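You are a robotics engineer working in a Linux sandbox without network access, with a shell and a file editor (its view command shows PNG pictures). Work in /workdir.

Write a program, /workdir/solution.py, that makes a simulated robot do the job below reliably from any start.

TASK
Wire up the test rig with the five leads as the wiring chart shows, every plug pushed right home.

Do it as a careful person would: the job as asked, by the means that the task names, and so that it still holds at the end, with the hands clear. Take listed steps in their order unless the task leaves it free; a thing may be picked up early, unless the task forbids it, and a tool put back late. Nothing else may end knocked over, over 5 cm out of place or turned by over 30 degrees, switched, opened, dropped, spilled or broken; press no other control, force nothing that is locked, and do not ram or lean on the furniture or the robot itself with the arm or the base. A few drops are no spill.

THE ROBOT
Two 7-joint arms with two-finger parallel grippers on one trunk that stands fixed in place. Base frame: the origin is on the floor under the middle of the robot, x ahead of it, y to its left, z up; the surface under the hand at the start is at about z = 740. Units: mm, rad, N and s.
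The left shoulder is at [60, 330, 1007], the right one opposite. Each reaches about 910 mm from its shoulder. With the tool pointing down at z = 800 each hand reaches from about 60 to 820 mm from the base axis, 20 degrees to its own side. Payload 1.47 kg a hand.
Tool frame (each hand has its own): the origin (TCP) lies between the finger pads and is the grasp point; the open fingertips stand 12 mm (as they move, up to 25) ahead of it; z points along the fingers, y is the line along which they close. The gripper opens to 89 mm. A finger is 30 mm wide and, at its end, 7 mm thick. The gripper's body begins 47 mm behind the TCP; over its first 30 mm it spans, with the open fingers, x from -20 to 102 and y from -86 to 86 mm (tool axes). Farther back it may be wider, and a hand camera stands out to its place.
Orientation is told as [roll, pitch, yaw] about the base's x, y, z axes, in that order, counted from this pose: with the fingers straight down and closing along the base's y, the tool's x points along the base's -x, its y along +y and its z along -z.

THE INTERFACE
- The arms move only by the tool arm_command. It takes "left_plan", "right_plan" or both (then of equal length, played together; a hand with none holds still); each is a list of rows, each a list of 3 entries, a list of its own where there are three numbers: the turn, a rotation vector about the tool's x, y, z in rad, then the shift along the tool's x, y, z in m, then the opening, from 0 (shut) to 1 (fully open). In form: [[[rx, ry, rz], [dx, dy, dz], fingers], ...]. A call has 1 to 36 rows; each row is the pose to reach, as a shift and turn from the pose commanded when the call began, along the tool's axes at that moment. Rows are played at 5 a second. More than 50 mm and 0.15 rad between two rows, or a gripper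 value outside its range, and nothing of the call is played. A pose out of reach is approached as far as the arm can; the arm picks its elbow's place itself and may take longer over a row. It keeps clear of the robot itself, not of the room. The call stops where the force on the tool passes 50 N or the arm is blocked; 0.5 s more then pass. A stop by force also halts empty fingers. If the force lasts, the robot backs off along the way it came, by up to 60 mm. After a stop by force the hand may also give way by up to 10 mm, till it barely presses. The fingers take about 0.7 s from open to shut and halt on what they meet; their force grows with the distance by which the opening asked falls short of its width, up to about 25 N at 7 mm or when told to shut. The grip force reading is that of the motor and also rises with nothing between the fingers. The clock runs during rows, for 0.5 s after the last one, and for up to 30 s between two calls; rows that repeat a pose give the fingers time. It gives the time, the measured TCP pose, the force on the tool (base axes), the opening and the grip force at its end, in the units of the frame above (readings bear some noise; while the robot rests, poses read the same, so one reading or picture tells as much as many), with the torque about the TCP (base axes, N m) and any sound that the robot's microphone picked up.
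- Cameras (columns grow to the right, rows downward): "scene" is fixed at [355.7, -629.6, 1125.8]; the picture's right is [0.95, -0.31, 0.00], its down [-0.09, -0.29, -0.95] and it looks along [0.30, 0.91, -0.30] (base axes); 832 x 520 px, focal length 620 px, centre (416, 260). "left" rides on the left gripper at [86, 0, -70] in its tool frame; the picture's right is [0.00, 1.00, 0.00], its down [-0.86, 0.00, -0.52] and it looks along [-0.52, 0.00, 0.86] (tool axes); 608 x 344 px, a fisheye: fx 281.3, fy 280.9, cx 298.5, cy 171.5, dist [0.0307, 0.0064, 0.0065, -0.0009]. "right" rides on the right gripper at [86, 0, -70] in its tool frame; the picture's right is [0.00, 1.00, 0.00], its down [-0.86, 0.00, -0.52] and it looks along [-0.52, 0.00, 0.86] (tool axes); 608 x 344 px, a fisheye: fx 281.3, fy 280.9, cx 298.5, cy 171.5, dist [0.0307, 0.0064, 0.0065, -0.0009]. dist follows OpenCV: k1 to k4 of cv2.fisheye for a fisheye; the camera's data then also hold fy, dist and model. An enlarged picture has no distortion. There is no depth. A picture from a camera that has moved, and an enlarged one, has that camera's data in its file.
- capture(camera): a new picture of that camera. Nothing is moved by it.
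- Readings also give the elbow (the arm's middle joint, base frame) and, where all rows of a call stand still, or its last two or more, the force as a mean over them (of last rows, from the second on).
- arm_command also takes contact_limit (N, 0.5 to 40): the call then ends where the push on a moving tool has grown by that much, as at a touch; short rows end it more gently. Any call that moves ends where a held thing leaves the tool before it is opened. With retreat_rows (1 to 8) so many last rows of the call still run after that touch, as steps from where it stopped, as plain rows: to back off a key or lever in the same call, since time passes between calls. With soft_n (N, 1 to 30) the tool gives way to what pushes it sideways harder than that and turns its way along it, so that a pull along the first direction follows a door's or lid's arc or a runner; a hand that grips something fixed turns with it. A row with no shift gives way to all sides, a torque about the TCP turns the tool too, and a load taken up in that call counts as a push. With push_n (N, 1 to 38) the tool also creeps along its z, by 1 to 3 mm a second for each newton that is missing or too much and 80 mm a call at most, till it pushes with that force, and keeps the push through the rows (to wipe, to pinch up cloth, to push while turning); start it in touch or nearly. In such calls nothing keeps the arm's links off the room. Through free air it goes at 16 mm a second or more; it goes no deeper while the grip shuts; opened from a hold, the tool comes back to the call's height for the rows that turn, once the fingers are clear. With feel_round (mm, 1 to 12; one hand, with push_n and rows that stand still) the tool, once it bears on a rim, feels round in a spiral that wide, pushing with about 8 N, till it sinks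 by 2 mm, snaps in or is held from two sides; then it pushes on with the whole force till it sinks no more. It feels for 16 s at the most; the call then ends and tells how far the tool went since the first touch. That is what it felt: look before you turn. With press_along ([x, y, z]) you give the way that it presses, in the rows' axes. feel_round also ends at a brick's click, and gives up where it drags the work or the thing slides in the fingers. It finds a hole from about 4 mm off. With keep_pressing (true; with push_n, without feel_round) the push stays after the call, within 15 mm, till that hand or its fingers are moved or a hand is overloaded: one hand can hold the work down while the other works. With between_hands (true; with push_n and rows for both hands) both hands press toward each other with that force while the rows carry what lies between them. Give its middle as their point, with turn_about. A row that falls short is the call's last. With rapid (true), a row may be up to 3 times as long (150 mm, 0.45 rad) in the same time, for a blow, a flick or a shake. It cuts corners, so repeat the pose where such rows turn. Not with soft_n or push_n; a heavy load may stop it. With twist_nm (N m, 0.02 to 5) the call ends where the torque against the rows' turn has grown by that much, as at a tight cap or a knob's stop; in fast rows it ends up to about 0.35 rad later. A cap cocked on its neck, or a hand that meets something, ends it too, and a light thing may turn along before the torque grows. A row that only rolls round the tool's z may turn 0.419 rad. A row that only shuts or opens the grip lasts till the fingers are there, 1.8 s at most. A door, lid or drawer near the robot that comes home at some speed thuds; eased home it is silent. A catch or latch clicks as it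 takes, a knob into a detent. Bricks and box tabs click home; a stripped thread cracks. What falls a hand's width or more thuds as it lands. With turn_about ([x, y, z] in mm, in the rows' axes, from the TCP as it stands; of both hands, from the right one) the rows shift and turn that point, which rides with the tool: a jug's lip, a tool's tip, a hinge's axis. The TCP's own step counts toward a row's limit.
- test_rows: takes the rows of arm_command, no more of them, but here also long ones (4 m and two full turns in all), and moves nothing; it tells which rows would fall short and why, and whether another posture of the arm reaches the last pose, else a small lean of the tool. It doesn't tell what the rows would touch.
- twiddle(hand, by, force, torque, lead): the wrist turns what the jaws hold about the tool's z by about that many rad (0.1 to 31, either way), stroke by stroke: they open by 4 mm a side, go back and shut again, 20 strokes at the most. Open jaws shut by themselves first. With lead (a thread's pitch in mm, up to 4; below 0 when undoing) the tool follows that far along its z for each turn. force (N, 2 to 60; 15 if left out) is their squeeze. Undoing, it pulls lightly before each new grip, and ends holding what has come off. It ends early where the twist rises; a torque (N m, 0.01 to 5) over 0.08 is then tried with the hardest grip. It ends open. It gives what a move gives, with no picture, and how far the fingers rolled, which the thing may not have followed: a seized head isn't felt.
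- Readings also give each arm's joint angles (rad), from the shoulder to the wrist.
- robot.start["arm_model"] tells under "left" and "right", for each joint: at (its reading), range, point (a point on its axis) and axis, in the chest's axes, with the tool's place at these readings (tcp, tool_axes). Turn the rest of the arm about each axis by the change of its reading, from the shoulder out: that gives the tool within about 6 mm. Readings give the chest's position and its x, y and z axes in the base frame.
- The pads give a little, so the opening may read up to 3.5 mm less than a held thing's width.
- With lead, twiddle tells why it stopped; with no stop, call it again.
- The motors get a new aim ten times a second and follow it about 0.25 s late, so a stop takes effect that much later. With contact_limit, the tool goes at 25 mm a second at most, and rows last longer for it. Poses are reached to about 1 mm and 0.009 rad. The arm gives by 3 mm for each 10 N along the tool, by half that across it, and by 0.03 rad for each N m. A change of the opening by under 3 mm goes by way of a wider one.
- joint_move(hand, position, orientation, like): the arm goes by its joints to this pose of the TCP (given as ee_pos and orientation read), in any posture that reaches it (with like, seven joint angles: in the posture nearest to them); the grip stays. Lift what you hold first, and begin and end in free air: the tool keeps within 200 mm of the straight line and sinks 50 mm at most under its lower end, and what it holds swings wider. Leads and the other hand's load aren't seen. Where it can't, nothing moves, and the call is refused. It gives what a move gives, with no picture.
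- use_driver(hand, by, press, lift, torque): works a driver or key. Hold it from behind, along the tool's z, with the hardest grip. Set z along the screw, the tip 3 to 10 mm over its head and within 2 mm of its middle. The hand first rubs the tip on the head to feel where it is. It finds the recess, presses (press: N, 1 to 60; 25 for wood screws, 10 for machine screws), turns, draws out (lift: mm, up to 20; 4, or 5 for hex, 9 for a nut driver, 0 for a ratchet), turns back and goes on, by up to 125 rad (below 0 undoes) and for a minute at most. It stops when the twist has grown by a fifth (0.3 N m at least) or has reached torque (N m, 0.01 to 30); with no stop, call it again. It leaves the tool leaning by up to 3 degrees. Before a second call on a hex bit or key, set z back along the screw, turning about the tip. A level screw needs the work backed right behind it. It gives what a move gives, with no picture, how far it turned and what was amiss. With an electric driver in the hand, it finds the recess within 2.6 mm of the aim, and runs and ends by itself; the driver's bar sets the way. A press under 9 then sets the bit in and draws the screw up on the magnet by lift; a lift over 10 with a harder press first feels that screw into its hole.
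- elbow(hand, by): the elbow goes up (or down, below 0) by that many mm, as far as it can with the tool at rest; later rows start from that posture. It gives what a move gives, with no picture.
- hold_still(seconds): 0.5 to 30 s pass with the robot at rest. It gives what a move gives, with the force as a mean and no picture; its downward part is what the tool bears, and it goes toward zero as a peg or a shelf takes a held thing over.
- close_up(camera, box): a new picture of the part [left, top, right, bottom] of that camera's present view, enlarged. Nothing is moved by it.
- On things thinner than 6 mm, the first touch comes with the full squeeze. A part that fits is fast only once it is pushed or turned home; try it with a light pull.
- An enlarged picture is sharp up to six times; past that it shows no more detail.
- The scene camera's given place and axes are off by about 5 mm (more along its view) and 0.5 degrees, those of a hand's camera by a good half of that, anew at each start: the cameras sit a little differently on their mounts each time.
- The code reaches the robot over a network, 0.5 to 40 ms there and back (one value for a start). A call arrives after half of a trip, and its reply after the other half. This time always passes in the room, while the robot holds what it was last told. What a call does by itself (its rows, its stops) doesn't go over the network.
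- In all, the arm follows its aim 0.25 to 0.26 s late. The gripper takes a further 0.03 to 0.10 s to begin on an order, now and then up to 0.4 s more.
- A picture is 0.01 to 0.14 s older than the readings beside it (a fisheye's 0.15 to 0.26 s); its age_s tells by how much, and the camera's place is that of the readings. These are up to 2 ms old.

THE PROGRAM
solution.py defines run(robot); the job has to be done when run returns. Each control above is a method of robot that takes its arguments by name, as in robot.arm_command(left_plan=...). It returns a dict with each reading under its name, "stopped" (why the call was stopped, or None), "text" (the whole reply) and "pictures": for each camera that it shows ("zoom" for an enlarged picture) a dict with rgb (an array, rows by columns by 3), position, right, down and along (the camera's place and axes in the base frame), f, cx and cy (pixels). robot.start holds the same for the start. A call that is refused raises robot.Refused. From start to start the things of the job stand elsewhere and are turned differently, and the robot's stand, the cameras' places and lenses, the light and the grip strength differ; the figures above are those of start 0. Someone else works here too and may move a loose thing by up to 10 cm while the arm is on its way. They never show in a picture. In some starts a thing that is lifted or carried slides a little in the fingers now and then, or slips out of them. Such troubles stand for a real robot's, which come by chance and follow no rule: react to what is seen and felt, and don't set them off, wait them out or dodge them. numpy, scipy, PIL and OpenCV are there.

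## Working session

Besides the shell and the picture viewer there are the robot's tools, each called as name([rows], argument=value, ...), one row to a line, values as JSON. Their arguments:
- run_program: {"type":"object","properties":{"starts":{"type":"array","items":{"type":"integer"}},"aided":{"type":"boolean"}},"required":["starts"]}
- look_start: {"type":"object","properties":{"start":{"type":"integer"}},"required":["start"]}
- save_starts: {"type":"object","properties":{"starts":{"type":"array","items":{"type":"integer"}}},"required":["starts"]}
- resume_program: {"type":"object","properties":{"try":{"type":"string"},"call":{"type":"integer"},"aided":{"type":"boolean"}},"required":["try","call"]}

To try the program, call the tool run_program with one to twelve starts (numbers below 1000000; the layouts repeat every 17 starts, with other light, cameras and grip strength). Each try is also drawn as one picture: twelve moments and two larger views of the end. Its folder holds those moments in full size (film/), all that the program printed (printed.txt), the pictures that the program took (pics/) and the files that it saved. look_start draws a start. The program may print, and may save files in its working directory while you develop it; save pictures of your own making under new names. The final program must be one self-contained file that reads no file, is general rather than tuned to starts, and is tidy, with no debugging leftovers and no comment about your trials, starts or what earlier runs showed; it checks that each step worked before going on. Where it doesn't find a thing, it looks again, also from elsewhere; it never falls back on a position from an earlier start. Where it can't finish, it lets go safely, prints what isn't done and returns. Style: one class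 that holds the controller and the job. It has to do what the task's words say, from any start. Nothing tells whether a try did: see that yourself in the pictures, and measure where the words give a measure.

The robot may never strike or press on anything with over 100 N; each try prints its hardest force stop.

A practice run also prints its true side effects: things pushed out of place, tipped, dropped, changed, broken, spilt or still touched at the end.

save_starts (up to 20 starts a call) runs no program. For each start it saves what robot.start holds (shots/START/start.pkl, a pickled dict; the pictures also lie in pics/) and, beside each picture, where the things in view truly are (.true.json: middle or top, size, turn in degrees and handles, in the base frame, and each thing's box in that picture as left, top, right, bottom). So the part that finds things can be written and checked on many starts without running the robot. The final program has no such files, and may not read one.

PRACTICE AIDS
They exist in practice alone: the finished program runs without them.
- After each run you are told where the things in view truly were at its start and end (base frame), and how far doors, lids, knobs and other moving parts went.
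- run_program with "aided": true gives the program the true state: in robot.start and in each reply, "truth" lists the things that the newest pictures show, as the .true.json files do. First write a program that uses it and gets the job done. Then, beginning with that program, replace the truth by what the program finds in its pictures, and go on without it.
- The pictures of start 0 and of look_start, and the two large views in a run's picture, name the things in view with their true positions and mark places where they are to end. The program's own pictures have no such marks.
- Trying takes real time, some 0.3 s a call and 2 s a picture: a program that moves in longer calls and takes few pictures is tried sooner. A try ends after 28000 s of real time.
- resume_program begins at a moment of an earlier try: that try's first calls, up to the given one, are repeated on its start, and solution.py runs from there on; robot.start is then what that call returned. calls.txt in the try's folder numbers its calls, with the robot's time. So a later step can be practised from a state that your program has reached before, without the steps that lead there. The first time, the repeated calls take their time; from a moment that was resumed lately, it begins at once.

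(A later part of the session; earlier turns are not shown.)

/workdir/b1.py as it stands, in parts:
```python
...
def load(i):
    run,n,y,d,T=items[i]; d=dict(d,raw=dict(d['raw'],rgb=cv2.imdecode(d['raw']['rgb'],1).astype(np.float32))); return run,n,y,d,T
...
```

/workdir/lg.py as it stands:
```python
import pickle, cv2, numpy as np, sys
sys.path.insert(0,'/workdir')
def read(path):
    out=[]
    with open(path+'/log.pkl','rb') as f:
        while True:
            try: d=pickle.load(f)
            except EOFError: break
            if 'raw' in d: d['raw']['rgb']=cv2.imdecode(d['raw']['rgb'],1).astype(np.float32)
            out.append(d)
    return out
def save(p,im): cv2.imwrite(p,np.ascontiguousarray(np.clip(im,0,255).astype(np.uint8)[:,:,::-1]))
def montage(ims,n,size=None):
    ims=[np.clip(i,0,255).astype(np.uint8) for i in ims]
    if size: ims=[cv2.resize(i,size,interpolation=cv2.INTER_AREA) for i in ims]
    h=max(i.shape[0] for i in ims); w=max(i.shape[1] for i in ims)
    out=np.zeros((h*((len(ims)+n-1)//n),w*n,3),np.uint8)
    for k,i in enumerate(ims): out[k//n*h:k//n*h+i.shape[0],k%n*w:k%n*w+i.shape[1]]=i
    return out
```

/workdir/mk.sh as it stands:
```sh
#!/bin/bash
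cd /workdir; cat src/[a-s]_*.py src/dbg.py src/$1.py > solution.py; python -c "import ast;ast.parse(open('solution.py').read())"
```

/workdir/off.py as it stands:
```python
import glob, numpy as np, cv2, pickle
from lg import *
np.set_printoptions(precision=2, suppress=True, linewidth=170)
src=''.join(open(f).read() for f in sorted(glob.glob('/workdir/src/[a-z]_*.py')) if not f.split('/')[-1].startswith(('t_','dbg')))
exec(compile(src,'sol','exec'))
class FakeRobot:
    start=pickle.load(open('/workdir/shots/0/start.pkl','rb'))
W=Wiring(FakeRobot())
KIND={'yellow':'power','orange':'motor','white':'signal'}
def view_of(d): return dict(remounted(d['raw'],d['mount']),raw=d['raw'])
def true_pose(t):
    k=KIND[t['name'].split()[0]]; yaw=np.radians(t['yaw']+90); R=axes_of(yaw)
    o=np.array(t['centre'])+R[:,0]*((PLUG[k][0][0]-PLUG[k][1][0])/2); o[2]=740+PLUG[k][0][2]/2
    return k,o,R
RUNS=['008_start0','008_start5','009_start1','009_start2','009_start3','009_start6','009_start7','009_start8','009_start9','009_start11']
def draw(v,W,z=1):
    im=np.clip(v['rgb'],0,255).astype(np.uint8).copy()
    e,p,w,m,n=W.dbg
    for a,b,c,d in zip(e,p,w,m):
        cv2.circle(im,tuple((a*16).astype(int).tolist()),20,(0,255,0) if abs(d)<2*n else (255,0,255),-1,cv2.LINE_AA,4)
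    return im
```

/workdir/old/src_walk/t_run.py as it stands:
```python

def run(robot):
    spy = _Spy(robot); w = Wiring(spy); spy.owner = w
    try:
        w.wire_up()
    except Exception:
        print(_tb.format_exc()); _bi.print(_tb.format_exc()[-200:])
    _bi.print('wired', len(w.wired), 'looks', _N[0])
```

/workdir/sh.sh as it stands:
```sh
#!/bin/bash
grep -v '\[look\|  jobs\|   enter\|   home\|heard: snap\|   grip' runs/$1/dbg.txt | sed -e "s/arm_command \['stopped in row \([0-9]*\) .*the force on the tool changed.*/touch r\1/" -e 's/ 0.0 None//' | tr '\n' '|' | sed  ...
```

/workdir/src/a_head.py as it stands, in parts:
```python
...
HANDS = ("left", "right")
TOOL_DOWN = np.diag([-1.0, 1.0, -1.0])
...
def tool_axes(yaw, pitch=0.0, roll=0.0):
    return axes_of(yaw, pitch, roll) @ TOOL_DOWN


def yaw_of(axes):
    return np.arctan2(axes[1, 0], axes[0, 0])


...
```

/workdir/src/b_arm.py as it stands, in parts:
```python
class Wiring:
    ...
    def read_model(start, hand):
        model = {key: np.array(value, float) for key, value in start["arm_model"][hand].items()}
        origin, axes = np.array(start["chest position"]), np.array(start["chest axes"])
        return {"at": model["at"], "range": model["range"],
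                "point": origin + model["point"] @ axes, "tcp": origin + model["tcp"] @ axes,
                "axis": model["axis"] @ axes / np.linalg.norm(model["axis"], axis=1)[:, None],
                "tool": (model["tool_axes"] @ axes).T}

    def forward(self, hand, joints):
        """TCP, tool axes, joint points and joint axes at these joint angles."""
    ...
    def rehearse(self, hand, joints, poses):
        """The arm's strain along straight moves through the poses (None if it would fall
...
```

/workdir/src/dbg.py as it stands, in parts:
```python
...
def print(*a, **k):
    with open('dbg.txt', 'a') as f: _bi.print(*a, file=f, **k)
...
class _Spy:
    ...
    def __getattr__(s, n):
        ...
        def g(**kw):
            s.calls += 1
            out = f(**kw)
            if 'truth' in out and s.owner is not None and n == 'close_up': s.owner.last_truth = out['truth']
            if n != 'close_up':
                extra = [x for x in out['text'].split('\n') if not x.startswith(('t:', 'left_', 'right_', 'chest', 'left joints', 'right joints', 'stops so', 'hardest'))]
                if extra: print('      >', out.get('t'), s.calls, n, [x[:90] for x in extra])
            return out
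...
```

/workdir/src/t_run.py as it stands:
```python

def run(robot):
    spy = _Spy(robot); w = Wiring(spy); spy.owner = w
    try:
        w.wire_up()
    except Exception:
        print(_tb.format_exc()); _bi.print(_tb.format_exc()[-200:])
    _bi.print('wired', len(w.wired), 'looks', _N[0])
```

```bash
cd /workdir; ./sh.sh 018_start15 420; echo; ./sh.sh 018_start16 420; echo; grep -c Trouble runs/01[78]*/dbg.txt | tr '\n' ' '
```

```text
t 97.5 p(-154,-275,10)(-142,-337,10) p(-99,-20,7)(-91,-84,7) s(-75,-238,15)(-58,-300,15)<p1.0 s(-126,-500,27)(-97,-557,27) m(-60,-120,0)(-59,-184,1)| plan 9.5 MOVE left power [-91. -85.] -> [-190. -85.] None expect [-165. -21.]
t 129.2 p(-154,-275,10)(-142,-337,10) s(-75,-238,15)(-58,-300,15)<p1.0 s(-126,-500,27)(-97,-557,27) m(-60,-120,0)(-59,-184,1) p(-172,-28,-5)(-189,-85,0)| plan 7.1 MOVE left power [-142. -338.] -> FUSE IN 55.0 expect [-70. -19.]| > 143.7 73 touch r7| socket FUSE IN [-0.48 0.44 0.03] 0.98
t 192.3 p(-65,-6,33)(W) s(-127,-500,27)(-97,-557,27) s(-75,-238,17)(-58,-300,15) p(-172,-28,-5)(-189,-85,0) m(-62,-104,18?)(-59,-184,1)| plan 4.8 MOVE left power [-66. -6.] -> 12 V None expect [ -13. -104.]| socket 12 V [-0.53 0.34 0.07] 0.96
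t 232.3 s(-75,-238,17)(-58,-299,15) s(-127,-500,27)(-97,-557,27) m(-60,-120,0)(-59,-183,1) p(-172,-28,-5)(-189,-85,0)| plan 2.5 MOVE left signal [ -58. -300.] -> SPEED None expect [ -58. -294.]| socket SPEED [-0.06 -0.46 0.05] 0.96
t 277.6 s(-81,-273,53)(W) s(-126,-500,27)(-96,-557,27) m(-60,-120,0)(-59,-184,1) p(-172,-28,-5)(-189,-85,0)| plan 2.6 MOVE left signal [ -81. -273.] -> DATA None expect [ -13. -416.]| socket DATA [-0.21 -0.06 0.05] 0.96
t 312.1 s(-126,-500,27)(-97,-557,27) m(-60,-120,0)(-59,-184,1) p(-172,-28,-5)(-189,-85,0)| plan 2.1 MOVE left motor [ -59. -184.] -> MOTOR IN None expect [ -49. -232.]| socket MOTOR IN [-0.36 -0.11 0.08] 1.0
t 359.5 m(-98,-247,51)(W) s(-127,-501,27)(-97,-557,27) p(-172,-28,-5)(-189,-85,0)| plan 2.0 MOVE left motor [ -99. -247.] -> MOTOR None expect [ -13. -354.]| socket MOTOR [-0.25 -0.15 0.08] 0.99
t 404.9 s(-126,-500,27)(-96,-557,27) p(-172,-28,-5)(-189,-85,0)| plan 1.5 MOVE left power [-173. -29.] -> FUSE OUT 0.0 expect [ -53. -202.]|Trouble: the power plug sits badly in the fingers| socket 12 V [-0.39 0.34 0.05] 0.97| socket FUSE IN [-0.31 0.31 0.05] 1.0| socket MOTOR [-0.12 -0.11 0.1 ] 1.0| socket MOTOR IN [-0.06 -0.21 0.08] 0.99| socket DATA [-0.13 -0.23 0.07] 0.99| socket SPEED [-0.3 -0.27 0.03] 0.97
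t 520.4 p(-53,-147,0)(-48,-236,-12) s(-126,-500,27)(-97,-557,27)| plan 1.3 MOVE left power [ -54. -147.] -> FUSE OUT 0.0 expect [ -53. -202.]| > 538.3 296 arm_command ['stopped in row 11 (left hand): the held thing left the tool; the commanded pose is now the']|Trouble: the left arm was stopped: stopped in row 11 (left hand): the held thing left the tool; the commanded pose is now the measured one| socket 12 V [-0.43
t 607.4 s(-126,-500,27)(-96,-557,27) p(-38,-160,-5)(-48,-238,-10)| plan 1.3 MOVE left power [ -38. -161.] -> FUSE OUT 0.0 expect [ -53. -202.]| socket FUSE OUT [-0.06 0.33 0.05] 1.0
t 660.9 p(W)(-44,-219,-13) s(-126,-500,27)(-96,-557,27)| plan 8.3 MOVE left power [ -13. -146.] -> FUSE OUT 0.0 expect [ -53. -202.]| socket FUSE OUT [-0.49 0.44 0.05] 0.97| > 672.6 375 arm_command ['heard: pop']| socket FUSE OUT [-0.28 0.18 0.07] 1.0| socket 12 V [-0.41 0.22 0.05] 0.99| socket FUSE IN [-0.2 0.37 0.04] 1.0| socket MOTOR [-0.46 -0.22 0.05] 1.0| socket MOTOR IN [-0.21 -0.24 0.09] 1.0| socket DATA [-0.2
t 754.1 p(W)(-33,-224,-8) s(-126,-500,27)(-96,-557,27)| plan 8.3 MOVE left power [ -13. -146.] -> FUSE OUT 0.0 expect [ -53. -202.]| socket FUSE OUT [-0.28 -0.03 0.06] 0.99| > 768.8 433 arm_command ['heard: pop']| socket FUSE OUT [-0.13 0.32 0.06] 0.99| socket 12 V [-0.52 0.33 0.08] 0.99| socket FUSE IN [-0.05 0.54 0.07] 0.99| socket MOTOR [-0.19 -0.22 0.07] 1.0| socket MOTOR IN [ 0.1 -0.26 0.12] 1.0| socket DATA [-0
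t 850.6 p(W)(-26,-194,8) s(-126,-500,27)(-96,-557,27)| plan 0.7 MOVE left power [ -26. -194.] -> POWER None expect [ -13. -146.]| socket POWER [-0.22 0.24 0.04] 1.0
t 889.6 s(-126,-500,27)(-96,-557,27)| plan 0.3 MOVE right signal [ -97. -557.] -> RADIO OUT None expect [ -92. -472.]| socket RADIO OUT [-0.15 0.13 0.02] 1.0
t 930.2 s(-108,-466,56)(W)| plan 0.7 MOVE left signal [-108. -466.] -> AUX 2 None expect [ -13. -562.]| socket AUX 2 [ 0.14 -0.51 0.04] 0.96| socket 12 V [-0.46 0.09 0.07] 0.99| socket FUSE IN [-0.22 0.26 0.06] 0.96| socket FUSE OUT [-0.43 0.31 0.06] 0.99| socket POWER [-0.27 0.3 0.06] 1.0| socket MOTOR [-0.03 -0.24 0.07] 1.0| socket MOTOR IN [ 0.09 -0.19 0.07] 0.99| socket DATA [-0.14 -0.13 0.04] 0.99| socket SPEED 

t 104.5 p(-117,-10,-15)(-134,-72,-15) p(-180,-289,14)(-164,-353,16)<s0.5 s(-113,-238,-2)(-115,-302,-1)<p1.0 s(-121,-406,-26)(-148,-464,-25)<p0.5 m(-134,-131,5)(-128,-194,5)| plan 12.6 MOVE right signal [-148. -465.] -> RADIO OUT None expect [ -89. -440.]| socket RADIO OUT [0.15 0.08 0.03] 1.0
t 175.1 s(-64,-404,47)(W) p(-117,-10,-15)(-134,-72,-15) p(-187,-323,72)(-109,-429,62) s(-113,-238,2)(-115,-303,4)<p1.0 m(-134,-131,5)(-128,-194,5)| plan 12.5 MOVE left signal [ -64. -405.] -> AUX 2 None expect [ -13. -562.]| socket AUX 2 [-0.62 -0.61 0.03] 1.0
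t 211.1 p(-117,-10,-15)(-134,-72,-15) s(-113,-239,2)(-115,-304,4)<p1.0 p(-187,-324,72)(-50,-482,12) m(-134,-131,5)(-128,-194,5)| plan 10.5 MOVE left signal [-113. -239.] -> DATA 0.0 expect [ -53. -348.]| socket DATA [-0.04 -0.11 0.04] 0.96
t 265.2 s(W)(-80,-338,-13) p(-117,-10,-15)(-133,-72,-15) p(-142,-365,61)(-57,-485,17) m(-134,-131,5)(-128,-194,5)| plan 21.3 MOVE left signal [ -80. -338.] -> SPEED None expect [ -13. -292.]| socket SPEED [-0.13 -0.29 0.04] 0.99
t 302.1 p(-117,-10,-15)(-133,-72,-15) p(-142,-365,61)(-57,-485,17) m(-134,-131,5)(-128,-194,6)| plan 19.9 MOVE left motor [-128. -194.] -> MOTOR IN None expect [ -97. -232.]| > 321.5 176 touch r3| socket MOTOR IN [-0.36 -0.26 0.02] 1.0
t 343.1 m(-127,-201,74)(W) p(-117,-10,-15)(-134,-72,-15) p(-142,-365,61)(-56,-484,17)| plan 19.3 MOVE left motor [-127. -202.] -> MOTOR None expect [ -13. -354.]| socket MOTOR [-0.14 -0.33 0.09] 0.95
t 380.0 p(-117,-10,-15)(-134,-72,-15) p(-142,-365,61)(-56,-485,17)| plan 17.5 MOVE left power [ -57. -485.] -> POWER 0.0 expect [ -53. -152.]| locate 0.69 0.92 13.500792553736119 [ 0.01 0.19 -0.02]| > 389.0 220 touch r6|Trouble: the fingers met something beside a power plug
t 424.2 p(-117,-10,-15)(-134,-72,-15) p(-142,-365,61)(-61,-484,19)| plan 18.2 MOVE left power [-142. -365.] -> FUSE OUT 0.0 expect [ -53. -202.]| socket FUSE OUT [-0.16 0.05 0.04] 0.87
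t 486.5 p(W)(-23,-150,38) p(-117,-10,-15)(-134,-72,-15)| plan 6.5 MOVE left power [ -23. -151.] -> POWER None expect [ -13. -146.]| locate 0.76 0.86 6.123327427777099 [0.01 0.13 0. ]| > 496.5 270 touch r3|Trouble: the fingers met something beside a power plug
t 530.1 p(W)(-23,-150,38) p(-117,-10,-15)(-134,-72,-15)| plan 8.5 MOVE left power [ -13. -146.] -> FUSE OUT 0.0 expect [ -53. -202.]| socket FUSE OUT [-0.81 0.11 -0.03] 0.96| > 550.3 292 arm_command ['heard: pop']| socket FUSE OUT [-0.16 0.43 0.04] 1.0| socket MOTOR [-0.13 -0.2 0.08] 0.97| socket MOTOR IN [-0.65 -0.07 -0.02] 1.0| socket DATA [-0.13 -0.32 0.04] 0.97| socket SPEED [ 0.03 -0.46 0.05] 0.97| socket AUX 2 
t 646.4 p(W)(-39,-235,-10) p(-117,-10,-14)(-134,-72,-15)| plan 8.5 MOVE left power [ -13. -146.] -> FUSE OUT 0.0 expect [ -53. -202.]| socket FUSE OUT [0.25 0.42 0.06] 1.0| > 658.0 353 arm_command ['heard: pop']| socket FUSE OUT [-0.15 -0.14 0.05] 1.0| socket MOTOR [-0.21 -0.18 0.06] 0.89| socket MOTOR IN [-0.18 -0.09 0.03] 1.0| socket DATA [ 0.01 -0.13 0.05] 0.97| socket SPEED [-0.24 -0.33 0.03] 0.97| socket AUX 2 [
t 755.8 p(W)(-36,-229,-5) p(-117,-10,-15)(-133,-72,-15)| plan 9.1 MOVE left power [ -13. -146.] -> FUSE OUT 0.0 expect [ -53. -202.]| socket FUSE OUT [-0.04 0.13 0.04] 0.99| > 767.9 413 arm_command ['heard: pop']| socket FUSE OUT [0.05 0.34 0.06] 0.99| socket MOTOR [-0.1 -0.3 0.05] 0.99| socket MOTOR IN [-0.36 -0.14 0.05] 1.0| socket DATA [-0.22 -0.35 0.02] 0.97| socket SPEED [-0.3 -0.33 0.03] 0.99| socket AUX 2 [-1.
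t 864.0 p(W)(-37,-211,1) p(-117,-10,-15)(-134,-72,-15)| plan 5.7 MOVE left power [ -37. -212.] -> POWER None expect [ -13. -146.]| socket POWER [ 0.2 -0.05 0.06] 1.0
t 899.8 p(-117,-10,-15)(-134,-72,-15)| plan 0.4 MOVE left power [-117. -10.] -> 12 V None expect [ -97. -103.]| socket 12 V [0.02 0.1 0.06] 1.0
t 930.7 p(W)(-93,-107,-49)| plan 0.4 MOVE left power [ -94. -108.] -> FUSE IN None expect [-13. 0.]| socket FUSE IN [-0.1 0.28 0.04] 1.0| socket 12 V [0.2 0.15 0.06] 0.97| socket FUSE IN [ 0. -0.29 0.05] 1.0| socket FUSE OUT [-0.05 0.15 0.06] 0.99| socket POWER [-0.25 -0.21 0.02] 0.96| socket MOTOR [ 0.08 -0.29 0.11] 0.96| socket MOTOR IN [-0.05 -0.59 0.02] 1.0| socket DATA [ 0.66 -0.49 0.03] 1.0| socket SPEED [-0.29

runs/017_start0/dbg.txt:0 runs/017_start3/dbg.txt:0 runs/018_start10/dbg.txt:0 runs/018_start11/dbg.txt:0 runs/018_start12/dbg.txt:0 runs/018_start13/dbg.txt:0 runs/018_start14/dbg.txt:0 runs/018_start15/dbg.txt:2 runs/018_start16/dbg.txt:2 runs/018_start5/dbg.txt:2 runs/018_start6/dbg.txt:20 runs/018_start7/dbg.txt:0 runs/018_start8/dbg.txt:0 runs/018_start9/dbg.txt:0 
```

```bash
cd /workdir; python mo.py 018_start6 105.2 208.1 018_start15 520.4 660.9 018_start16 104.5 211.1 486.5 646.4; ./sh.sh 018_start5 330 | grep -B1 -A1 Trouble; grep -n "grip" runs/018_start15/dbg.txt | sed -n 7,14p
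```

```text
t 300.2 s(W)(-31,-552,2) s(-128,-402,-26)(-157,-460,-26)<p1.0 p(-42,-354,-13)(-57,-416,-13) m(-192,-124,0)(-188,-185,0)| plan 3.7 MOVE right signal [ -31. -552.] -> RADIO OUT None expect [ -13. -500.]| socket RADIO OUT [0.15 0.01 0.02] 1.0
t 345.0 s(-128,-402,-26)(-157,-460,-26)<p1.0 p(-42,-354,-13)(-57,-416,-13) m(-192,-124,0)(-188,-185,0)| plan 3.6 MOVE left power [ -43. -355.] -> FUSE OUT None expect [ -47. -268.]| > 386.5 204 touch r2|Trouble: the power plug sits badly in the fingers| socket 12 V [ 0.27 -0.14 0.09] 0.99| socket FUSE IN [-0.54 0.01 -0.02] 0.99|
t 450.1 s(-128,-402,-26)(-157,-460,-26) p(-40,-147,-1)(-80,-288,-48) m(-192,-124,0)(-197,-189,0)| plan 3.1 MOVE left power [ -41. -148.] -> FUSE OUT None expect [ -62. -268.]| socket FUSE OUT [-0.35 -0.16 0.07] 1.0
--
t 626.0 s(-129,-402,-26)(-157,-460,-26)| plan 1.6 MOVE left signal [-129. -403.] -> DATA 110.0 expect [ -86. -406.]| socket DATA [ 0.03 -0.77 0.03] 0.99
t 673.1 s(W)(-107,-406,-56)| plan 0.7 MOVE left signal [-108. -407.] -> SPEED None expect [ -13. -292.]| > 677.4 368 arm_command ['the left forearm leant on something, up to 26 N', 'stopped in row 1 (left hand): the arm was blocked; the commanded pose is now the measured ']|Trouble: the left arm was stopped: stopped in row 1 (le
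t 706.2 s(W)(-107,-406,-56)| plan 4.7 MOVE left signal [-108. -407.] -> SPEED None expect [ -13. -292.]| socket SPEED [-0.1 -1. 0.04] 0.9| socket 12 V [ 0.04 -0.01 0.08] 0.99| socket FUSE IN [-0.45 0.15 0.05] 1.0| socket FUSE OUT [-0.19 -0.13 0.07] 0.99| socket POWER [-0.1 -0.18 0.05] 1.0| socket MOTOR [-0.34 0.07 0.07] 1.0| soc
38:   [look 34 see_grip call 157 ]
39:   grip signal [-0.8   0.05  0.12] [-0.59  0.23  0.21] 0.93
48:   [look 39 see_grip call 182 ]
49:   grip motor [-0.05 -0.19  0.13] [-0.26  0.05  0.11] 1.0
58:   [look 45 see_grip call 209 ]
59:   grip motor [-0.51 -0.07  0.71] [-0.45 -4.83 -0.04] 0.95
68:   [look 50 see_grip call 238 ]
69:   grip power [-0.48 -0.2   0.77] [  1.1  -18.01  -0.35] 0.97
```

View /workdir/tmp/mo.png

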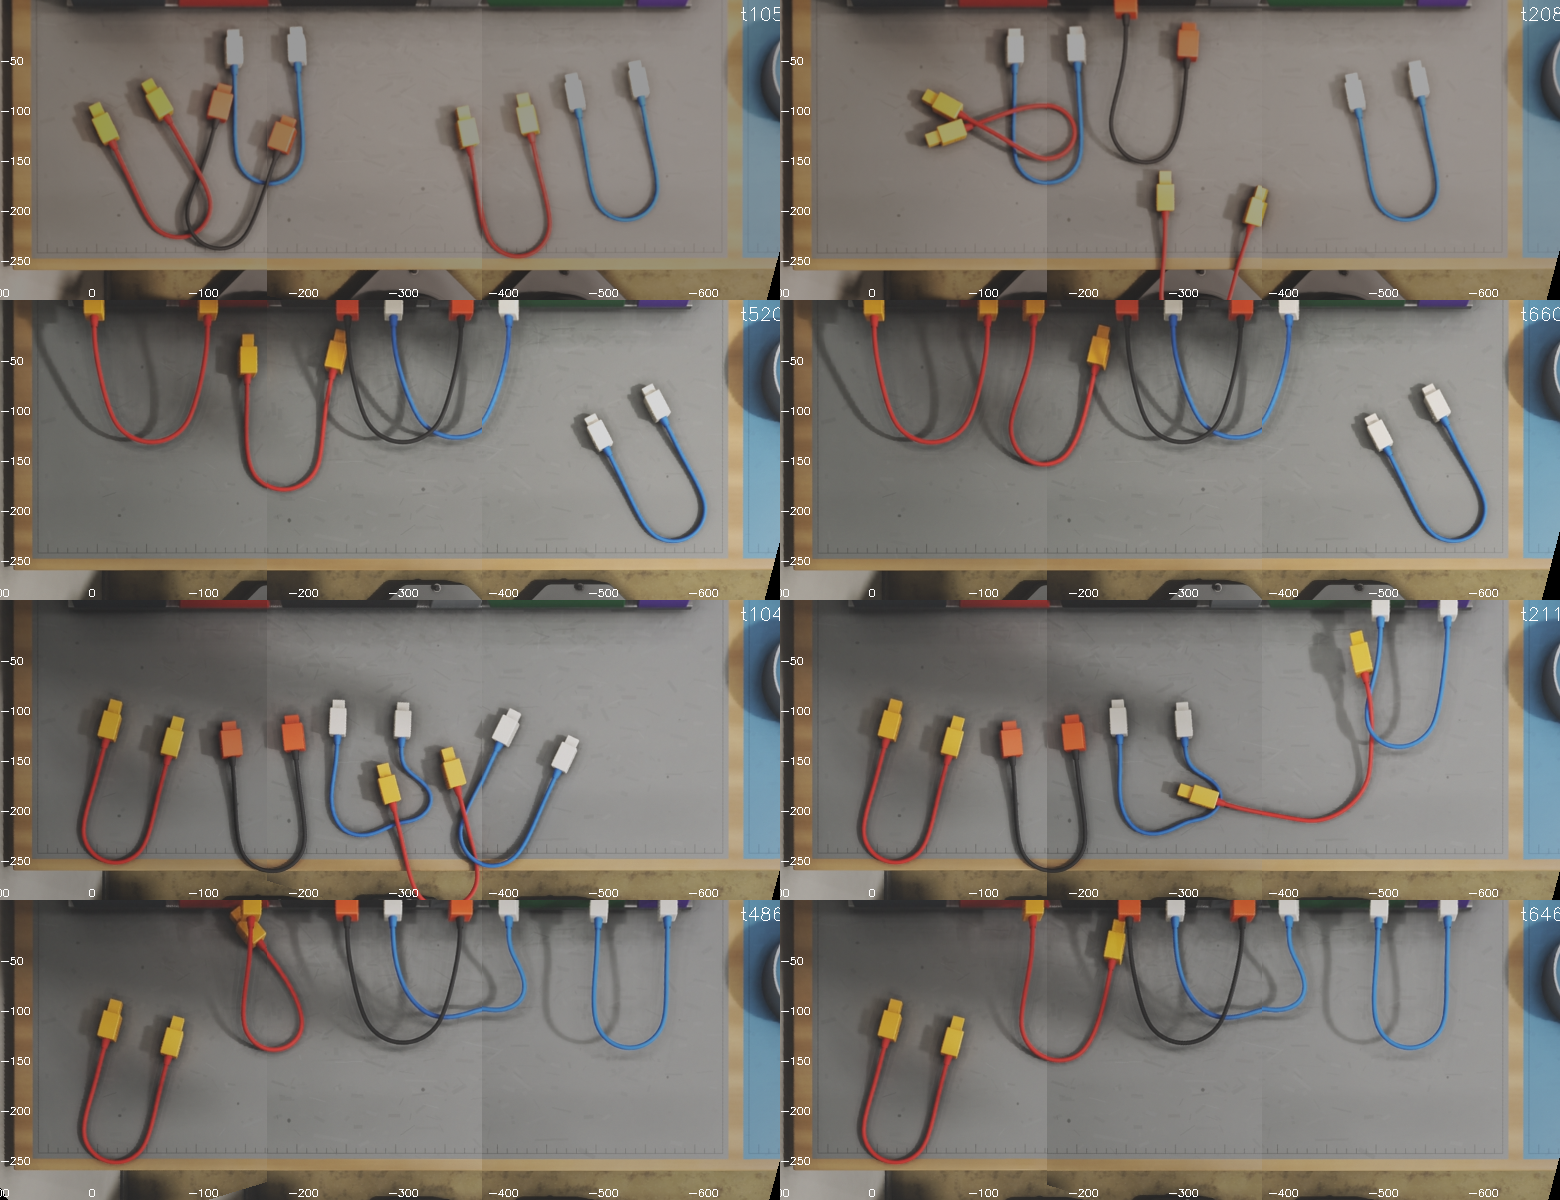

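```bash
cd /workdir; sed -n 362,372p runs/018_start5/calls.txt | cut -c1-260; grep -n -A3 "leant" runs/018_start5/dbg.txt | cut -c1-400; grep -l "leant\|blocked\|short" runs/01[78]*/dbg.txt; ls runs/018_start5 runs/018_start5/film; cat runs/018_start5/printed.txt | tail -5
```

```text
362 664.7 s close_up
363 665.5 s arm_command
364 668.8 s arm_command
365 668.8 s close_up
366 673.1 s arm_command
367 673.1 s close_up
368 677.4 s arm_command
369 683.9 s joint_move
370 685.1 s arm_command
371 687.7 s arm_command
372 687.7 s close_up
118:      > 677.4 368 arm_command ['the left forearm leant on something, up to 26 N', 'stopped in row 1 (left hand): the arm was blocked; the commanded pose is now the measured ']
119-Trouble: the left arm was stopped: stopped in row 1 (left hand): the arm was blocked; the commanded pose is now the measured one
120:      > 683.9 369 joint_move ['the left forearm leant on something, up to 13 N']
121-t 706.2 s(W)(-107,-406,-56)
122-  plan 4.7 MOVE left signal [-108. -407.] -> SPEED None expect [ -13. -292.]
123-   [look 75 hover call 381 ]
runs/018_start5/dbg.txt
runs/018_start5:
calls.txt
dbg.txt
film
film.png
log.pkl
pics
printed.txt
solution.py

runs/018_start5/film:
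00_0s.png
01_31s.png
02_73s.png
03_110s.png
04_138s.png
05_203s.png
06_257s.png
07_360s.png
08_447s.png
09_556s.png
10_763s.png
11_812s.png
wired 10 looks 88
```

```bash
cd /workdir; python - <<'E'
from off import *
log=read('runs/018_start5')
for d in log[-22:-8]: print(d['tag'][:2],d['t'],d['call'],d['raw']['tcp'],np.round(yaw_of(d['raw']['tool']@TOOL_DOWN),2))
E
cat > solution.py <<'E'
import numpy as np
def run(robot):
    s=robot.start
    print(list(s.keys()))
    print(s['left_joint angles'],s['left_elbow'],s['left_ee_pos'],s['left_orientation'],s['right_ee_pos'],s['right_elbow'])
    robot.capture(camera='scene')
    r=robot.hold_still(seconds=1)
    print(r['text'])
E
```

```text
['look_from', 'survey'] 626.0 340 [ 455.2  185.3 1020.8] 0.0
['hover', 'locate'] 631.9 343 [465.5  60.8 816.7] -0.46
['see_grip', 'sight'] 655.1 354 [546.3 169.3 795.8] -0.0
['hover', 'check_socket'] 664.6 362 [579.6 168.  843.6] -0.0
['look_from', 'survey'] 668.8 365 [ 452.8  -30.9 1021. ] 0.0
['look_from', 'survey'] 673.1 367 [ 453.4  185.5 1022.8] 0.0
['look_from', 'survey'] 687.7 372 [ 455.   401.3 1021.7] -0.0
['look_from', 'survey'] 693.0 374 [ 454.7  183.8 1021.8] -0.15
['look_from', 'survey'] 706.2 378 [ 454.4  -29.3 1021.8] 0.0
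['hover', 'locate'] 712.7 381 [488.8  59.  815. ] -0.99
['see_grip', 'sight'] 723.2 388 [546.9  44.8 794.3] 0.0
['hover', 'check_socket'] 733.2 396 [580.4  44.2 842.5] 0.0
['hover', 'check_socket'] 746.1 402 [578.5 461.4 843.6] 0.0
['hover', 'check_socket'] 750.5 406 [581.1 356.  841.8] 0.0
```

resume_program(try="018_start5", call=368, aided=true)

```text
start 5: the program ran to its end; ended at 679 s after 2 calls; force stops 0; side effects: none; picture: runs/019_start5/film.png
truly, at the start (base frame, mm): red power lead middle [371.0, 327.0, 744.0]; yellow power plug middle [456.0, 367.0, 746.0], turned -85.0 degrees; yellow power plug middle [461.0, 302.0, 747.0], turned -85.0 degrees; red power lead middle [470.0, 83.0, 748.0]; yellow power plug middle [562.0, 105.0, 746.0], turned -104.0 degrees; yellow power plug middle [547.0, 43.0, 747.0], turned -103.0 degrees; black motor lead middle [454.0, 310.0, 743.0]; orange motor plug middle [541.0, 339.0, 746.0], turned -92.0 degrees; orange motor plug middle [539.0, 275.0, 746.0], turned -92.0 degrees; blue signal lead middle [394.0, 165.0, 743.0]; white signal plug middle [476.0, 206.0, 746.0], turned -84.0 degrees; white signal plug middle [483.0, 142.0, 746.0], turned -84.0 degrees; blue signal lead middle [383.0, 65.0, 743.0]; white signal plug middle [474.0, 56.0, 746.0], turned -117.0 degrees; white signal plug middle [446.0, -2.0, 746.0], turned -116.0 degrees; propeller duct middle [530.0, -253.0, 753.0], turned -90.0 degrees
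truly, at the end (base frame, mm): red power lead middle [508.0, 409.0, 764.0]; yellow power plug middle [594.0, 461.0, 774.0], turned -90.0 degrees; yellow power plug middle [594.0, 357.0, 774.0], turned -90.0 degrees; red power lead middle [509.0, 273.0, 777.0]; yellow power plug middle [594.0, 315.0, 774.0], turned -90.0 degrees; yellow power plug middle [594.0, 253.0, 774.0], turned -90.0 degrees; black motor lead middle [509.0, 159.0, 762.0]; orange motor plug middle [592.0, 211.0, 774.0], turned -90.0 degrees; orange motor plug middle [591.0, 107.0, 774.0], turned -90.0 degrees; blue signal lead middle [506.0, -70.0, 764.0]; white signal plug middle [591.0, -39.0, 774.0], turned -90.0 degrees; white signal plug middle [592.0, -101.0, 774.0], turned -90.0 degrees; blue signal lead middle [479.0, 153.0, 754.0]; white signal plug middle [592.0, 169.0, 774.0], turned -90.0 degrees; white signal plug middle [494.0, 50.0, 746.0], turned -147.0 degrees; drone camera middle [415.0, -410.0, 751.0], turned 180.0 degrees
['stopped', 'text', 't', 'left_ee_pos', 'left_orientation', 'left_force', 'left_torque', 'left_opening', 'left_gripper_force', 'left_joint angles', 'left_elbow', 'right_ee_pos', 'right_orientation', 'right_force', 'right_torque', 'right_opening', 'right_gripper_force', 'right_joint angles', 'right_elbow', "left joints allow a turn about the tool's z of", 'the left forearm leant on something, up to 26 N', 'chest position', 'chest axes', 'stops so far', 'stopped in row 1 (left hand)', 'truth', 'pictures', 'arm_model']
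[1.892, -0.637, -1.229, 1.963, -0.534, 1.515, -2.32] [157.6, 467.2, 1253.2] [454.7, 186.6, 1023.2] [0.007, 0.094, 0.006] [400.8, -400.5, 1079.0] [-22.9, -415.1, 1282.5]
t: 679.0
left_ee_pos: [454.7, 186.9, 1023.0]
left_orientation: [0.007, 0.094, 0.006]
left_force: [0.9, 0.4, -0.2]
left_mean force: [-0.16, 0.06, -0.13]
left_torque: [-0.01, -0.02, -0.04]
left_opening: 88.5
left_gripper_force: 0.1
left_joint angles: [1.892, -0.635, -1.229, 1.963, -0.534, 1.515, -2.32]
left_elbow: [157.6, 467.2, 1253.2]
right_ee_pos: [400.7, -400.4, 1079.1]
right_orientation: [0.0, 0.002, 0.002]
right_force: [-0.1, 0.6, 0.7]
right_mean force: [0.11, 0.09, 0.04]
right_torque: [-0.01, 0.03, -0.04]
right_opening: 25.9
right_gripper_force: 0.1
right_joint angles: [0.548, -0.546, -0.559, 2.135, -0.279, 1.489, -3.063]
right_elbow: [-23.7, -414.0, 1280.0]
the left forearm leant on something, up to 11 N
chest position: [0.1, 0.0, 1007.0]
chest axes: [[1.0, 0.0, -0.0001], [0.0, 1.0, 0.0002], [0.0001, -0.0002, 1.0]]
stops so far: 1
```

```bash
cd /workdir; python - <<'E'
p='src/dbg.py'; s=open(p).read()
s=s.replace("""            if n != 'close_up':
""","""            if n != 'close_up':
                with open('calls.pkl', 'ab') as f2: _pk.dump((s.calls, n, kw, {k: v for k, v in out.items() if k not in ('pictures', 'truth', 'arm_model')}, s.owner.wall if s.owner else None), f2)
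""")
s=s.replace("    spy = _Spy(robot);","    _pk.dump({k: v for k, v in robot.start.items() if k not in ('pictures', 'truth')}, open('calls.pkl', 'wb'))\n    spy = _Spy(robot);") if False else s
open(p,'w').write(s)
p='src/t_run.py'; s=open(p).read()
s=s.replace("    spy = _Spy(robot);","    with open('calls.pkl', 'wb') as f: _pk.dump({k: v for k, v in robot.start.items() if k not in ('pictures', 'truth')}, f)\n    spy = _Spy(robot);")
open(p,'w').write(s)
E
./mk.sh t_run
```

```text
(no output)
```

run_program(starts=[5,69,70,72], aided=true)

```text
start 5: the program ran to its end; ended at 717 s after 395 calls; force stops 0; side effects: none; picture: runs/020_start5/film.png
truly, at the start (base frame, mm): red power lead middle [371.0, 327.0, 744.0]; yellow power plug middle [456.0, 367.0, 746.0], turned -85.0 degrees; yellow power plug middle [461.0, 302.0, 747.0], turned -85.0 degrees; red power lead middle [470.0, 83.0, 748.0]; yellow power plug middle [562.0, 105.0, 746.0], turned -104.0 degrees; yellow power plug middle [547.0, 43.0, 747.0], turned -103.0 degrees; black motor lead middle [454.0, 310.0, 743.0]; orange motor plug middle [541.0, 339.0, 746.0], turned -92.0 degrees; orange motor plug middle [539.0, 275.0, 746.0], turned -92.0 degrees; blue signal lead middle [394.0, 165.0, 743.0]; white signal plug middle [476.0, 206.0, 746.0], turned -84.0 degrees; white signal plug middle [483.0, 142.0, 746.0], turned -84.0 degrees; blue signal lead middle [383.0, 65.0, 743.0]; white signal plug middle [474.0, 56.0, 746.0], turned -117.0 degrees; white signal plug middle [446.0, -2.0, 746.0], turned -116.0 degrees; propeller duct middle [530.0, -253.0, 753.0], turned -90.0 degrees
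truly, at the end (base frame, mm): red power lead middle [508.0, 409.0, 763.0]; yellow power plug middle [594.0, 461.0, 774.0], turned -90.0 degrees; yellow power plug middle [594.0, 357.0, 774.0], turned -90.0 degrees; red power lead middle [509.0, 273.0, 772.0]; yellow power plug middle [594.0, 315.0, 774.0], turned -90.0 degrees; yellow power plug middle [594.0, 253.0, 774.0], turned -90.0 degrees; black motor lead middle [508.0, 159.0, 763.0]; orange motor plug middle [592.0, 211.0, 774.0], turned -90.0 degrees; orange motor plug middle [592.0, 107.0, 774.0], turned -90.0 degrees; blue signal lead middle [506.0, -70.0, 763.0]; white signal plug middle [592.0, -39.0, 774.0], turned -90.0 degrees; white signal plug middle [591.0, -101.0, 774.0], turned -90.0 degrees; blue signal lead middle [510.0, 107.0, 766.0]; white signal plug middle [592.0, 169.0, 774.0], turned -90.0 degrees; white signal plug middle [592.0, 45.0, 774.0], turned -90.0 degrees; drone camera middle [415.0, -410.0, 751.0], turned 180.0 degrees
wired 10 looks 79

start 69: the program ran to its end; ended at 806 s after 475 calls; force stops 0; side effects: none; picture: runs/020_start69/film.png
truly, at the start (base frame, mm): red power lead middle [471.0, 366.0, 743.0]; yellow power plug middle [534.0, 435.0, 746.0], turned -62.0 degrees; yellow power plug middle [564.0, 378.0, 746.0], turned -62.0 degrees; red power lead middle [484.0, -26.0, 743.0]; yellow power plug middle [546.0, 44.0, 746.0], turned -62.0 degrees; yellow power plug middle [577.0, -12.0, 746.0], turned -61.0 degrees; black motor lead middle [480.0, 252.0, 743.0]; orange motor plug middle [559.0, 299.0, 746.0], turned -80.0 degrees; orange motor plug middle [570.0, 236.0, 746.0], turned -80.0 degrees; blue signal lead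 middle [455.0, 106.0, 743.0]; white signal plug middle [513.0, 177.0, 746.0], turned -60.0 degrees; white signal plug middle [546.0, 122.0, 746.0], turned -60.0 degrees; blue signal lead middle [459.0, -174.0, 743.0]; white signal plug middle [528.0, -114.0, 746.0], turned -69.0 degrees; white signal plug middle [551.0, -174.0, 746.0], turned -69.0 degrees; flight controller middle [468.0, -310.0, 744.0], turned 0.0 degrees
truly, at the end (base frame, mm): red power lead middle [558.0, 359.0, 764.0]; yellow power plug middle [644.0, 411.0, 774.0], turned -90.0 degrees; yellow power plug middle [644.0, 307.0, 774.0], turned -90.0 degrees; red power lead middle [558.0, 233.0, 759.0]; yellow power plug middle [644.0, 265.0, 774.0], turned -90.0 degrees; yellow power plug middle [644.0, 203.0, 774.0], turned -90.0 degrees; black motor lead middle [557.0, 110.0, 770.0]; orange motor plug middle [642.0, 161.0, 774.0], turned -90.0 degrees; orange motor plug middle [642.0, 57.0, 774.0], turned -90.0 degrees; blue signal lead middle [559.0, 58.0, 770.0]; white signal plug middle [641.0, 119.0, 774.0], turned -90.0 degrees; white signal plug middle [641.0, -5.0, 774.0], turned -90.0 degrees; blue signal lead middle [556.0, -120.0, 765.0]; white signal plug middle [641.0, -89.0, 774.0], turned -90.0 degrees; white signal plug middle [641.0, -151.0, 774.0], turned -90.0 degrees; drone camera middle [465.0, -460.0, 751.0], turned 180.0 degrees
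wired 10 looks 96

start 70: the program ran to its end; ended at 842 s after 490 calls; force stops 0; side effects: none; picture: runs/020_start70/film.png
truly, at the start (base frame, mm): red power lead middle [566.0, 449.0, 743.0]; yellow power plug middle [660.0, 454.0, 746.0], turned -107.0 degrees; yellow power plug middle [641.0, 393.0, 746.0], turned -107.0 degrees; red power lead middle [521.0, 8.0, 743.0]; yellow power plug middle [613.0, 20.0, 746.0], turned -102.0 degrees; yellow power plug middle [600.0, -42.0, 746.0], turned -103.0 degrees; black motor lead middle [504.0, 213.0, 743.0]; orange motor plug middle [574.0, 272.0, 746.0], turned -71.0 degrees; orange motor plug middle [595.0, 212.0, 746.0], turned -71.0 degrees; blue signal lead middle [528.0, 90.0, 743.0]; white signal plug middle [614.0, 127.0, 746.0], turned -86.0 degrees; white signal plug middle [613.0, 67.0, 746.0], turned -83.0 degrees; blue signal lead middle [558.0, -157.0, 743.0]; white signal plug middle [644.0, -123.0, 746.0], turned -89.0 degrees; white signal plug middle [645.0, -187.0, 746.0], turned -89.0 degrees; flight controller middle [518.0, -310.0, 744.0], turned 0.0 degrees
truly, at the end (base frame, mm): red power lead middle [609.0, 359.0, 760.0]; yellow power plug middle [694.0, 411.0, 774.0], turned -90.0 degrees; yellow power plug middle [694.0, 307.0, 774.0], turned -90.0 degrees; red power lead middle [608.0, 233.0, 758.0]; yellow power plug middle [694.0, 265.0, 774.0], turned -90.0 degrees; yellow power plug middle [693.0, 203.0, 774.0], turned -90.0 degrees; black motor lead middle [607.0, 110.0, 770.0]; orange motor plug middle [692.0, 161.0, 774.0], turned -90.0 degrees; orange motor plug middle [691.0, 57.0, 774.0], turned -90.0 degrees; blue signal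 lead middle [609.0, 58.0, 771.0]; white signal plug middle [692.0, 119.0, 774.0], turned -90.0 degrees; white signal plug middle [691.0, -5.0, 774.0], turned -90.0 degrees; blue signal lead middle [606.0, -120.0, 763.0]; white signal plug middle [691.0, -89.0, 774.0], turned -90.0 degrees; white signal plug middle [692.0, -151.0, 774.0], turned -90.0 degrees; drone camera middle [515.0, -460.0, 751.0], turned 180.0 degrees
wired 10 looks 99

start 72: the program ran to its end; ended at 818 s after 490 calls; force stops 0; side effects: none; picture: runs/020_start72/film.png
truly, at the start (base frame, mm): red power lead middle [371.0, 320.0, 743.0]; yellow power plug middle [446.0, 377.0, 746.0], turned -73.0 degrees; yellow power plug middle [465.0, 316.0, 746.0], turned -73.0 degrees; red power lead middle [448.0, -1.0, 743.0]; yellow power plug middle [540.0, 17.0, 746.0], turned -99.0 degrees; yellow power plug middle [530.0, -46.0, 746.0], turned -99.0 degrees; black motor lead middle [413.0, 201.0, 743.0]; orange motor plug middle [477.0, 266.0, 746.0], turned -65.0 degrees; orange motor plug middle [504.0, 208.0, 746.0], turned -65.0 degrees; blue signal lead middle [441.0, 119.0, 743.0]; white signal plug middle [523.0, 159.0, 746.0], turned -85.0 degrees; white signal plug middle [529.0, 95.0, 746.0], turned -85.0 degrees; blue signal lead middle [360.0, -95.0, 743.0]; white signal plug middle [450.0, -79.0, 746.0], turned -100.0 degrees; white signal plug middle [439.0, -142.0, 746.0], turned -100.0 degrees; flight controller middle [418.0, -310.0, 744.0], turned 0.0 degrees
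truly, at the end (base frame, mm): red power lead middle [508.0, 359.0, 763.0]; yellow power plug middle [593.0, 411.0, 774.0], turned -90.0 degrees; yellow power plug middle [593.0, 307.0, 774.0], turned -90.0 degrees; red power lead middle [508.0, 233.0, 757.0]; yellow power plug middle [593.0, 265.0, 774.0], turned -90.0 degrees; yellow power plug middle [593.0, 203.0, 774.0], turned -90.0 degrees; black motor lead middle [508.0, 109.0, 763.0]; orange motor plug middle [591.0, 161.0, 774.0], turned -90.0 degrees; orange motor plug middle [591.0, 57.0, 774.0], turned -90.0 degrees; blue signal lead middle [510.0, 57.0, 762.0]; white signal plug middle [592.0, 119.0, 774.0], turned -90.0 degrees; white signal plug middle [591.0, -5.0, 774.0], turned -90.0 degrees; blue signal lead middle [506.0, -120.0, 763.0]; white signal plug middle [591.0, -89.0, 774.0], turned -90.0 degrees; white signal plug middle [591.0, -151.0, 774.0], turned -90.0 degrees; drone camera middle [415.0, -460.0, 751.0], turned 180.0 degrees
wired 10 looks 100
```

```bash
cd /workdir; for r in 5 69 70 72; do echo == $r; ./sh.sh 020_start$r 2000 | sed -e 's/| socket [^|]*//g' | grep -A1 "Trouble\|pop\|leant" | cut -c1-330; done
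```

```text
== 5
t 579.4 s(W)(-108,-406,-57)| plan 0.7 MOVE left signal [-109. -407.] -> SPEED None expect [ -13. -292.]| > 584.0 314 arm_command ['the left forearm leant on something, up to 40 N', 'stopped in row 1 (left hand): the arm was blocked; the commanded pose is now the measured ']|Trouble: the left arm was stopped: stopped in row 1 (le
t 613.4 s(W)(-108,-406,-57)| plan 4.7 MOVE left signal [-109. -407.] -> SPEED None expect [ -13. -292.]|All five leads are wired and seen to be home.|
== 69
t 354.4 p(-120,20,27)(-90,-36,27) s(-125,-526,20)(-102,-586,20) p(-130,-287,-92)(W)| plan 9.4 MOVE left power [ -13. -208.] -> POWER 0.0 expect [ -53. -152.]| > 366.4 205 arm_command ['heard: pop']
t 421.4 p(-44,-134,8)(W) p(-120,20,27)(-90,-35,27) s(-125,-526,20)(-102,-586,20)| plan 1.4 MOVE left power [ -44. -135.] -> FUSE OUT None expect [ -13. -208.]| > 469.6 275 touch r3|Trouble: the plug did not go into FUSE OUT
t 532.5 p(-50,-143,9)(W) s(-125,-526,20)(-102,-586,20) p(-120,20,28)(-90,-35,27)| plan 1.4 MOVE left power [ -50. -143.] -> FUSE OUT None expect [ -13. -208.]
== 70
t 316.1 s(-58,-535,1)(-57,-599,1) p(-45,45,-16)(-64,-16,-16) p(-122,-285,-87)(W)| plan 10.3 MOVE left power [ -13. -208.] -> POWER 0.0 expect [ -53. -152.]| > 327.7 188 arm_command ['heard: pop']
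t 382.0 p(-33,-156,-5)(W) s(-58,-535,1)(-57,-599,1) p(-45,45,-16)(-64,-16,-16)| plan 2.3 MOVE left power [ -34. -157.] -> FUSE OUT None expect [ -13. -208.]
--
t 470.9 p(-25,-75,-19)(W) s(-58,-535,1)(-57,-599,1)| plan 2.9 MOVE left power [-25. -75.] -> 12 V None expect [ -13. -104.]| > 477.8 279 touch r2|Trouble: the fingers met something beside a power plug
t 503.6 p(-25,-75,-19)(W) s(-58,-535,1)(-57,-599,1)| plan 7.0 MOVE left power [-25. -75.] -> 12 V None expect [ -13. -104.]| > 520.9 299 touch r2|Trouble: the fingers met something beside a power plug
t 547.3 p(-25,-75,-19)(W) s(-58,-535,1)(-57,-599,0)| plan 9.1 MOVE left power [ -13. -104.] -> FUSE IN 0.0 expect [-53. -48.]| > 568.3 321 arm_command ['heard: pop']
t 636.9 p(-64,16,37)(W) s(-58,-535,1)(-57,-599,0)| plan 3.8 MOVE left power [-65. 16.] -> 12 V None expect [ -13. -104.]
== 72
t 419.7 p(-59,-120,24)(W) p(-160,-35,17)(-141,-97,17)| plan 0.8 MOVE left power [ -59. -120.] -> FUSE OUT None expect [ -13. -208.]|Trouble: the power plug left the fingers
t 532.7 p(-27,-149,0)(W) p(-160,-35,17)(-141,-97,17)| plan 0.8 MOVE left power [ -27. -150.] -> FUSE OUT None expect [ -13. -208.]
--
t 612.4 p(-115,8,61)(W)| plan 1.7 plan 8.0 MOVE left power [ -13. -104.] -> FUSE IN 0.0 expect [-53. -48.]| > 626.2 363 arm_command ['heard: pop']
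t 728.0 p(-25,-63,-13)(W)| plan 0.0 MOVE left power [-26. -64.] -> 12 V None expect [ -13. -104.]|All five leads are wired and seen to be home.|
```

```bash
cd /workdir; cat > cl.py <<'E'
from off import *
import builtins; print=builtins.print
def calls(run):
    f=open('runs/%s/calls.pkl'%run,'rb'); start=pickle.load(f); out=[]
    while True:
        try: out.append(pickle.load(f))
        except EOFError: break
    return start,out
def pose_of(s,h):
    r,p,y=s[h+'_orientation']; return np.array(s[h+'_ee_pos']),tool_axes(y,p,r)
def moves(run):
    start,cs=calls(run); prev=start
    for n,name,kw,out,wall in cs:
        if name=='arm_command' and not out['stopped']:
            h='left' if 'left_plan' in kw else 'right'
            yield n,h,prev,out,kw,wall
        prev=out
if __name__=='__main__':
  import sys
  for run in sys.argv[1:]:
    st,_=calls(run); W.model={h:W.read_model(st,h) for h in HANDS}; W.wall=2000
    rows=[]
    for n,h,a,b,kw,wall in moves(run):
        j0=np.array(a[h+'_joint angles']); j1=np.array(b[h+'_joint angles'])
        t1,R1,pts,_=W.forward(h,j1)
        s,j=W.rehearse(h,j0,[(t1,R1)])
        e=W.forward(h,j)[2][3]; d=np.linalg.norm(e-pts[3])
        rows.append(d)
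        if d>25 or (h=='left' and wall-b['left_elbow'][1]<130): print(n,h,len(kw[h+'_plan']),pose_of(a,h)[0].round(),'->',t1.round(),'j0',j0,'j1',j1,'pred',j,'d',round(d),'gap',round(wall-b[h+'_elbow'][1]))
    print(run,len(rows),np.percentile(rows,[50,90,99,100]))
E
python cl.py 020_start5 020_start69 020_start70 020_start72 | cut -c1-260
```

```text
020_start5 296 [ 0.65  3.27  6.95 15.25]
020_start69 367 [ 0.51  3.42 13.41 22.26]
2 left 6 [ 360.  292. 1117.] -> [ 450.  230. 1030.] j0 [-0.85 -0.77  0.59  2.11  0.4   1.71  2.79] j1 [-1.1  -0.66  1.04  2.09  0.56  1.45  2.9 ] pred [-0.98 -0.55  0.99  2.1   0.46  1.39  2.99] d 34 gap 313
46 right 13 [ 677. -132.  900.] -> [ 401. -400. 1080.] j0 [ 0.27  0.44  0.05  1.78 -0.1   0.58 -2.95] j1 [-1.79  1.06  2.29  2.07 -0.76  1.84 -2.56] pred [-2.15  0.76  2.35  2.11 -0.52  1.61 -2.81] d 110 gap 1074
285 left 11 [ 400.  299. 1080.] -> [ 553.  350. 1023.] j0 [ 2.07  0.77 -2.37  2.13  0.51  1.61  2.71] j1 [ 1.1   0.47 -1.42  1.68  0.44  1.5   2.77] pred [ 1.04  0.35 -1.27  1.69  0.32  1.45  2.86] d 32 gap 276
289 left 5 [ 554.  137. 1022.] -> [ 450.  230. 1030.] j0 [ 1.28  0.55 -1.24  1.5   0.5   1.55  2.88] j1 [ 2.    0.54 -2.02  2.01  0.45  1.5   2.68] pred [ 2.15  0.41 -2.09  2.02  0.33  1.45  2.79] d 38 gap 312
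305 left 11 [ 400.  299. 1080.] -> [ 554.  351. 1022.] j0 [ 2.07  0.77 -2.37  2.13  0.51  1.61  2.7 ] j1 [ 1.1   0.47 -1.41  1.67  0.44  1.5   2.77] pred [ 1.03  0.36 -1.26  1.68  0.32  1.46  2.86] d 31 gap 274
309 left 5 [ 553.  137. 1022.] -> [ 450.  231. 1030.] j0 [ 1.28  0.55 -1.23  1.5   0.49  1.55  2.88] j1 [ 2.    0.53 -2.02  2.    0.44  1.5   2.68] pred [ 2.16  0.4  -2.1   2.01  0.32  1.45  2.79] d 41 gap 313
020_start70 372 [  0.91   3.13  32.51 110.43]
020_start72 370 [ 0.62  3.06 17.32 24.13]
```

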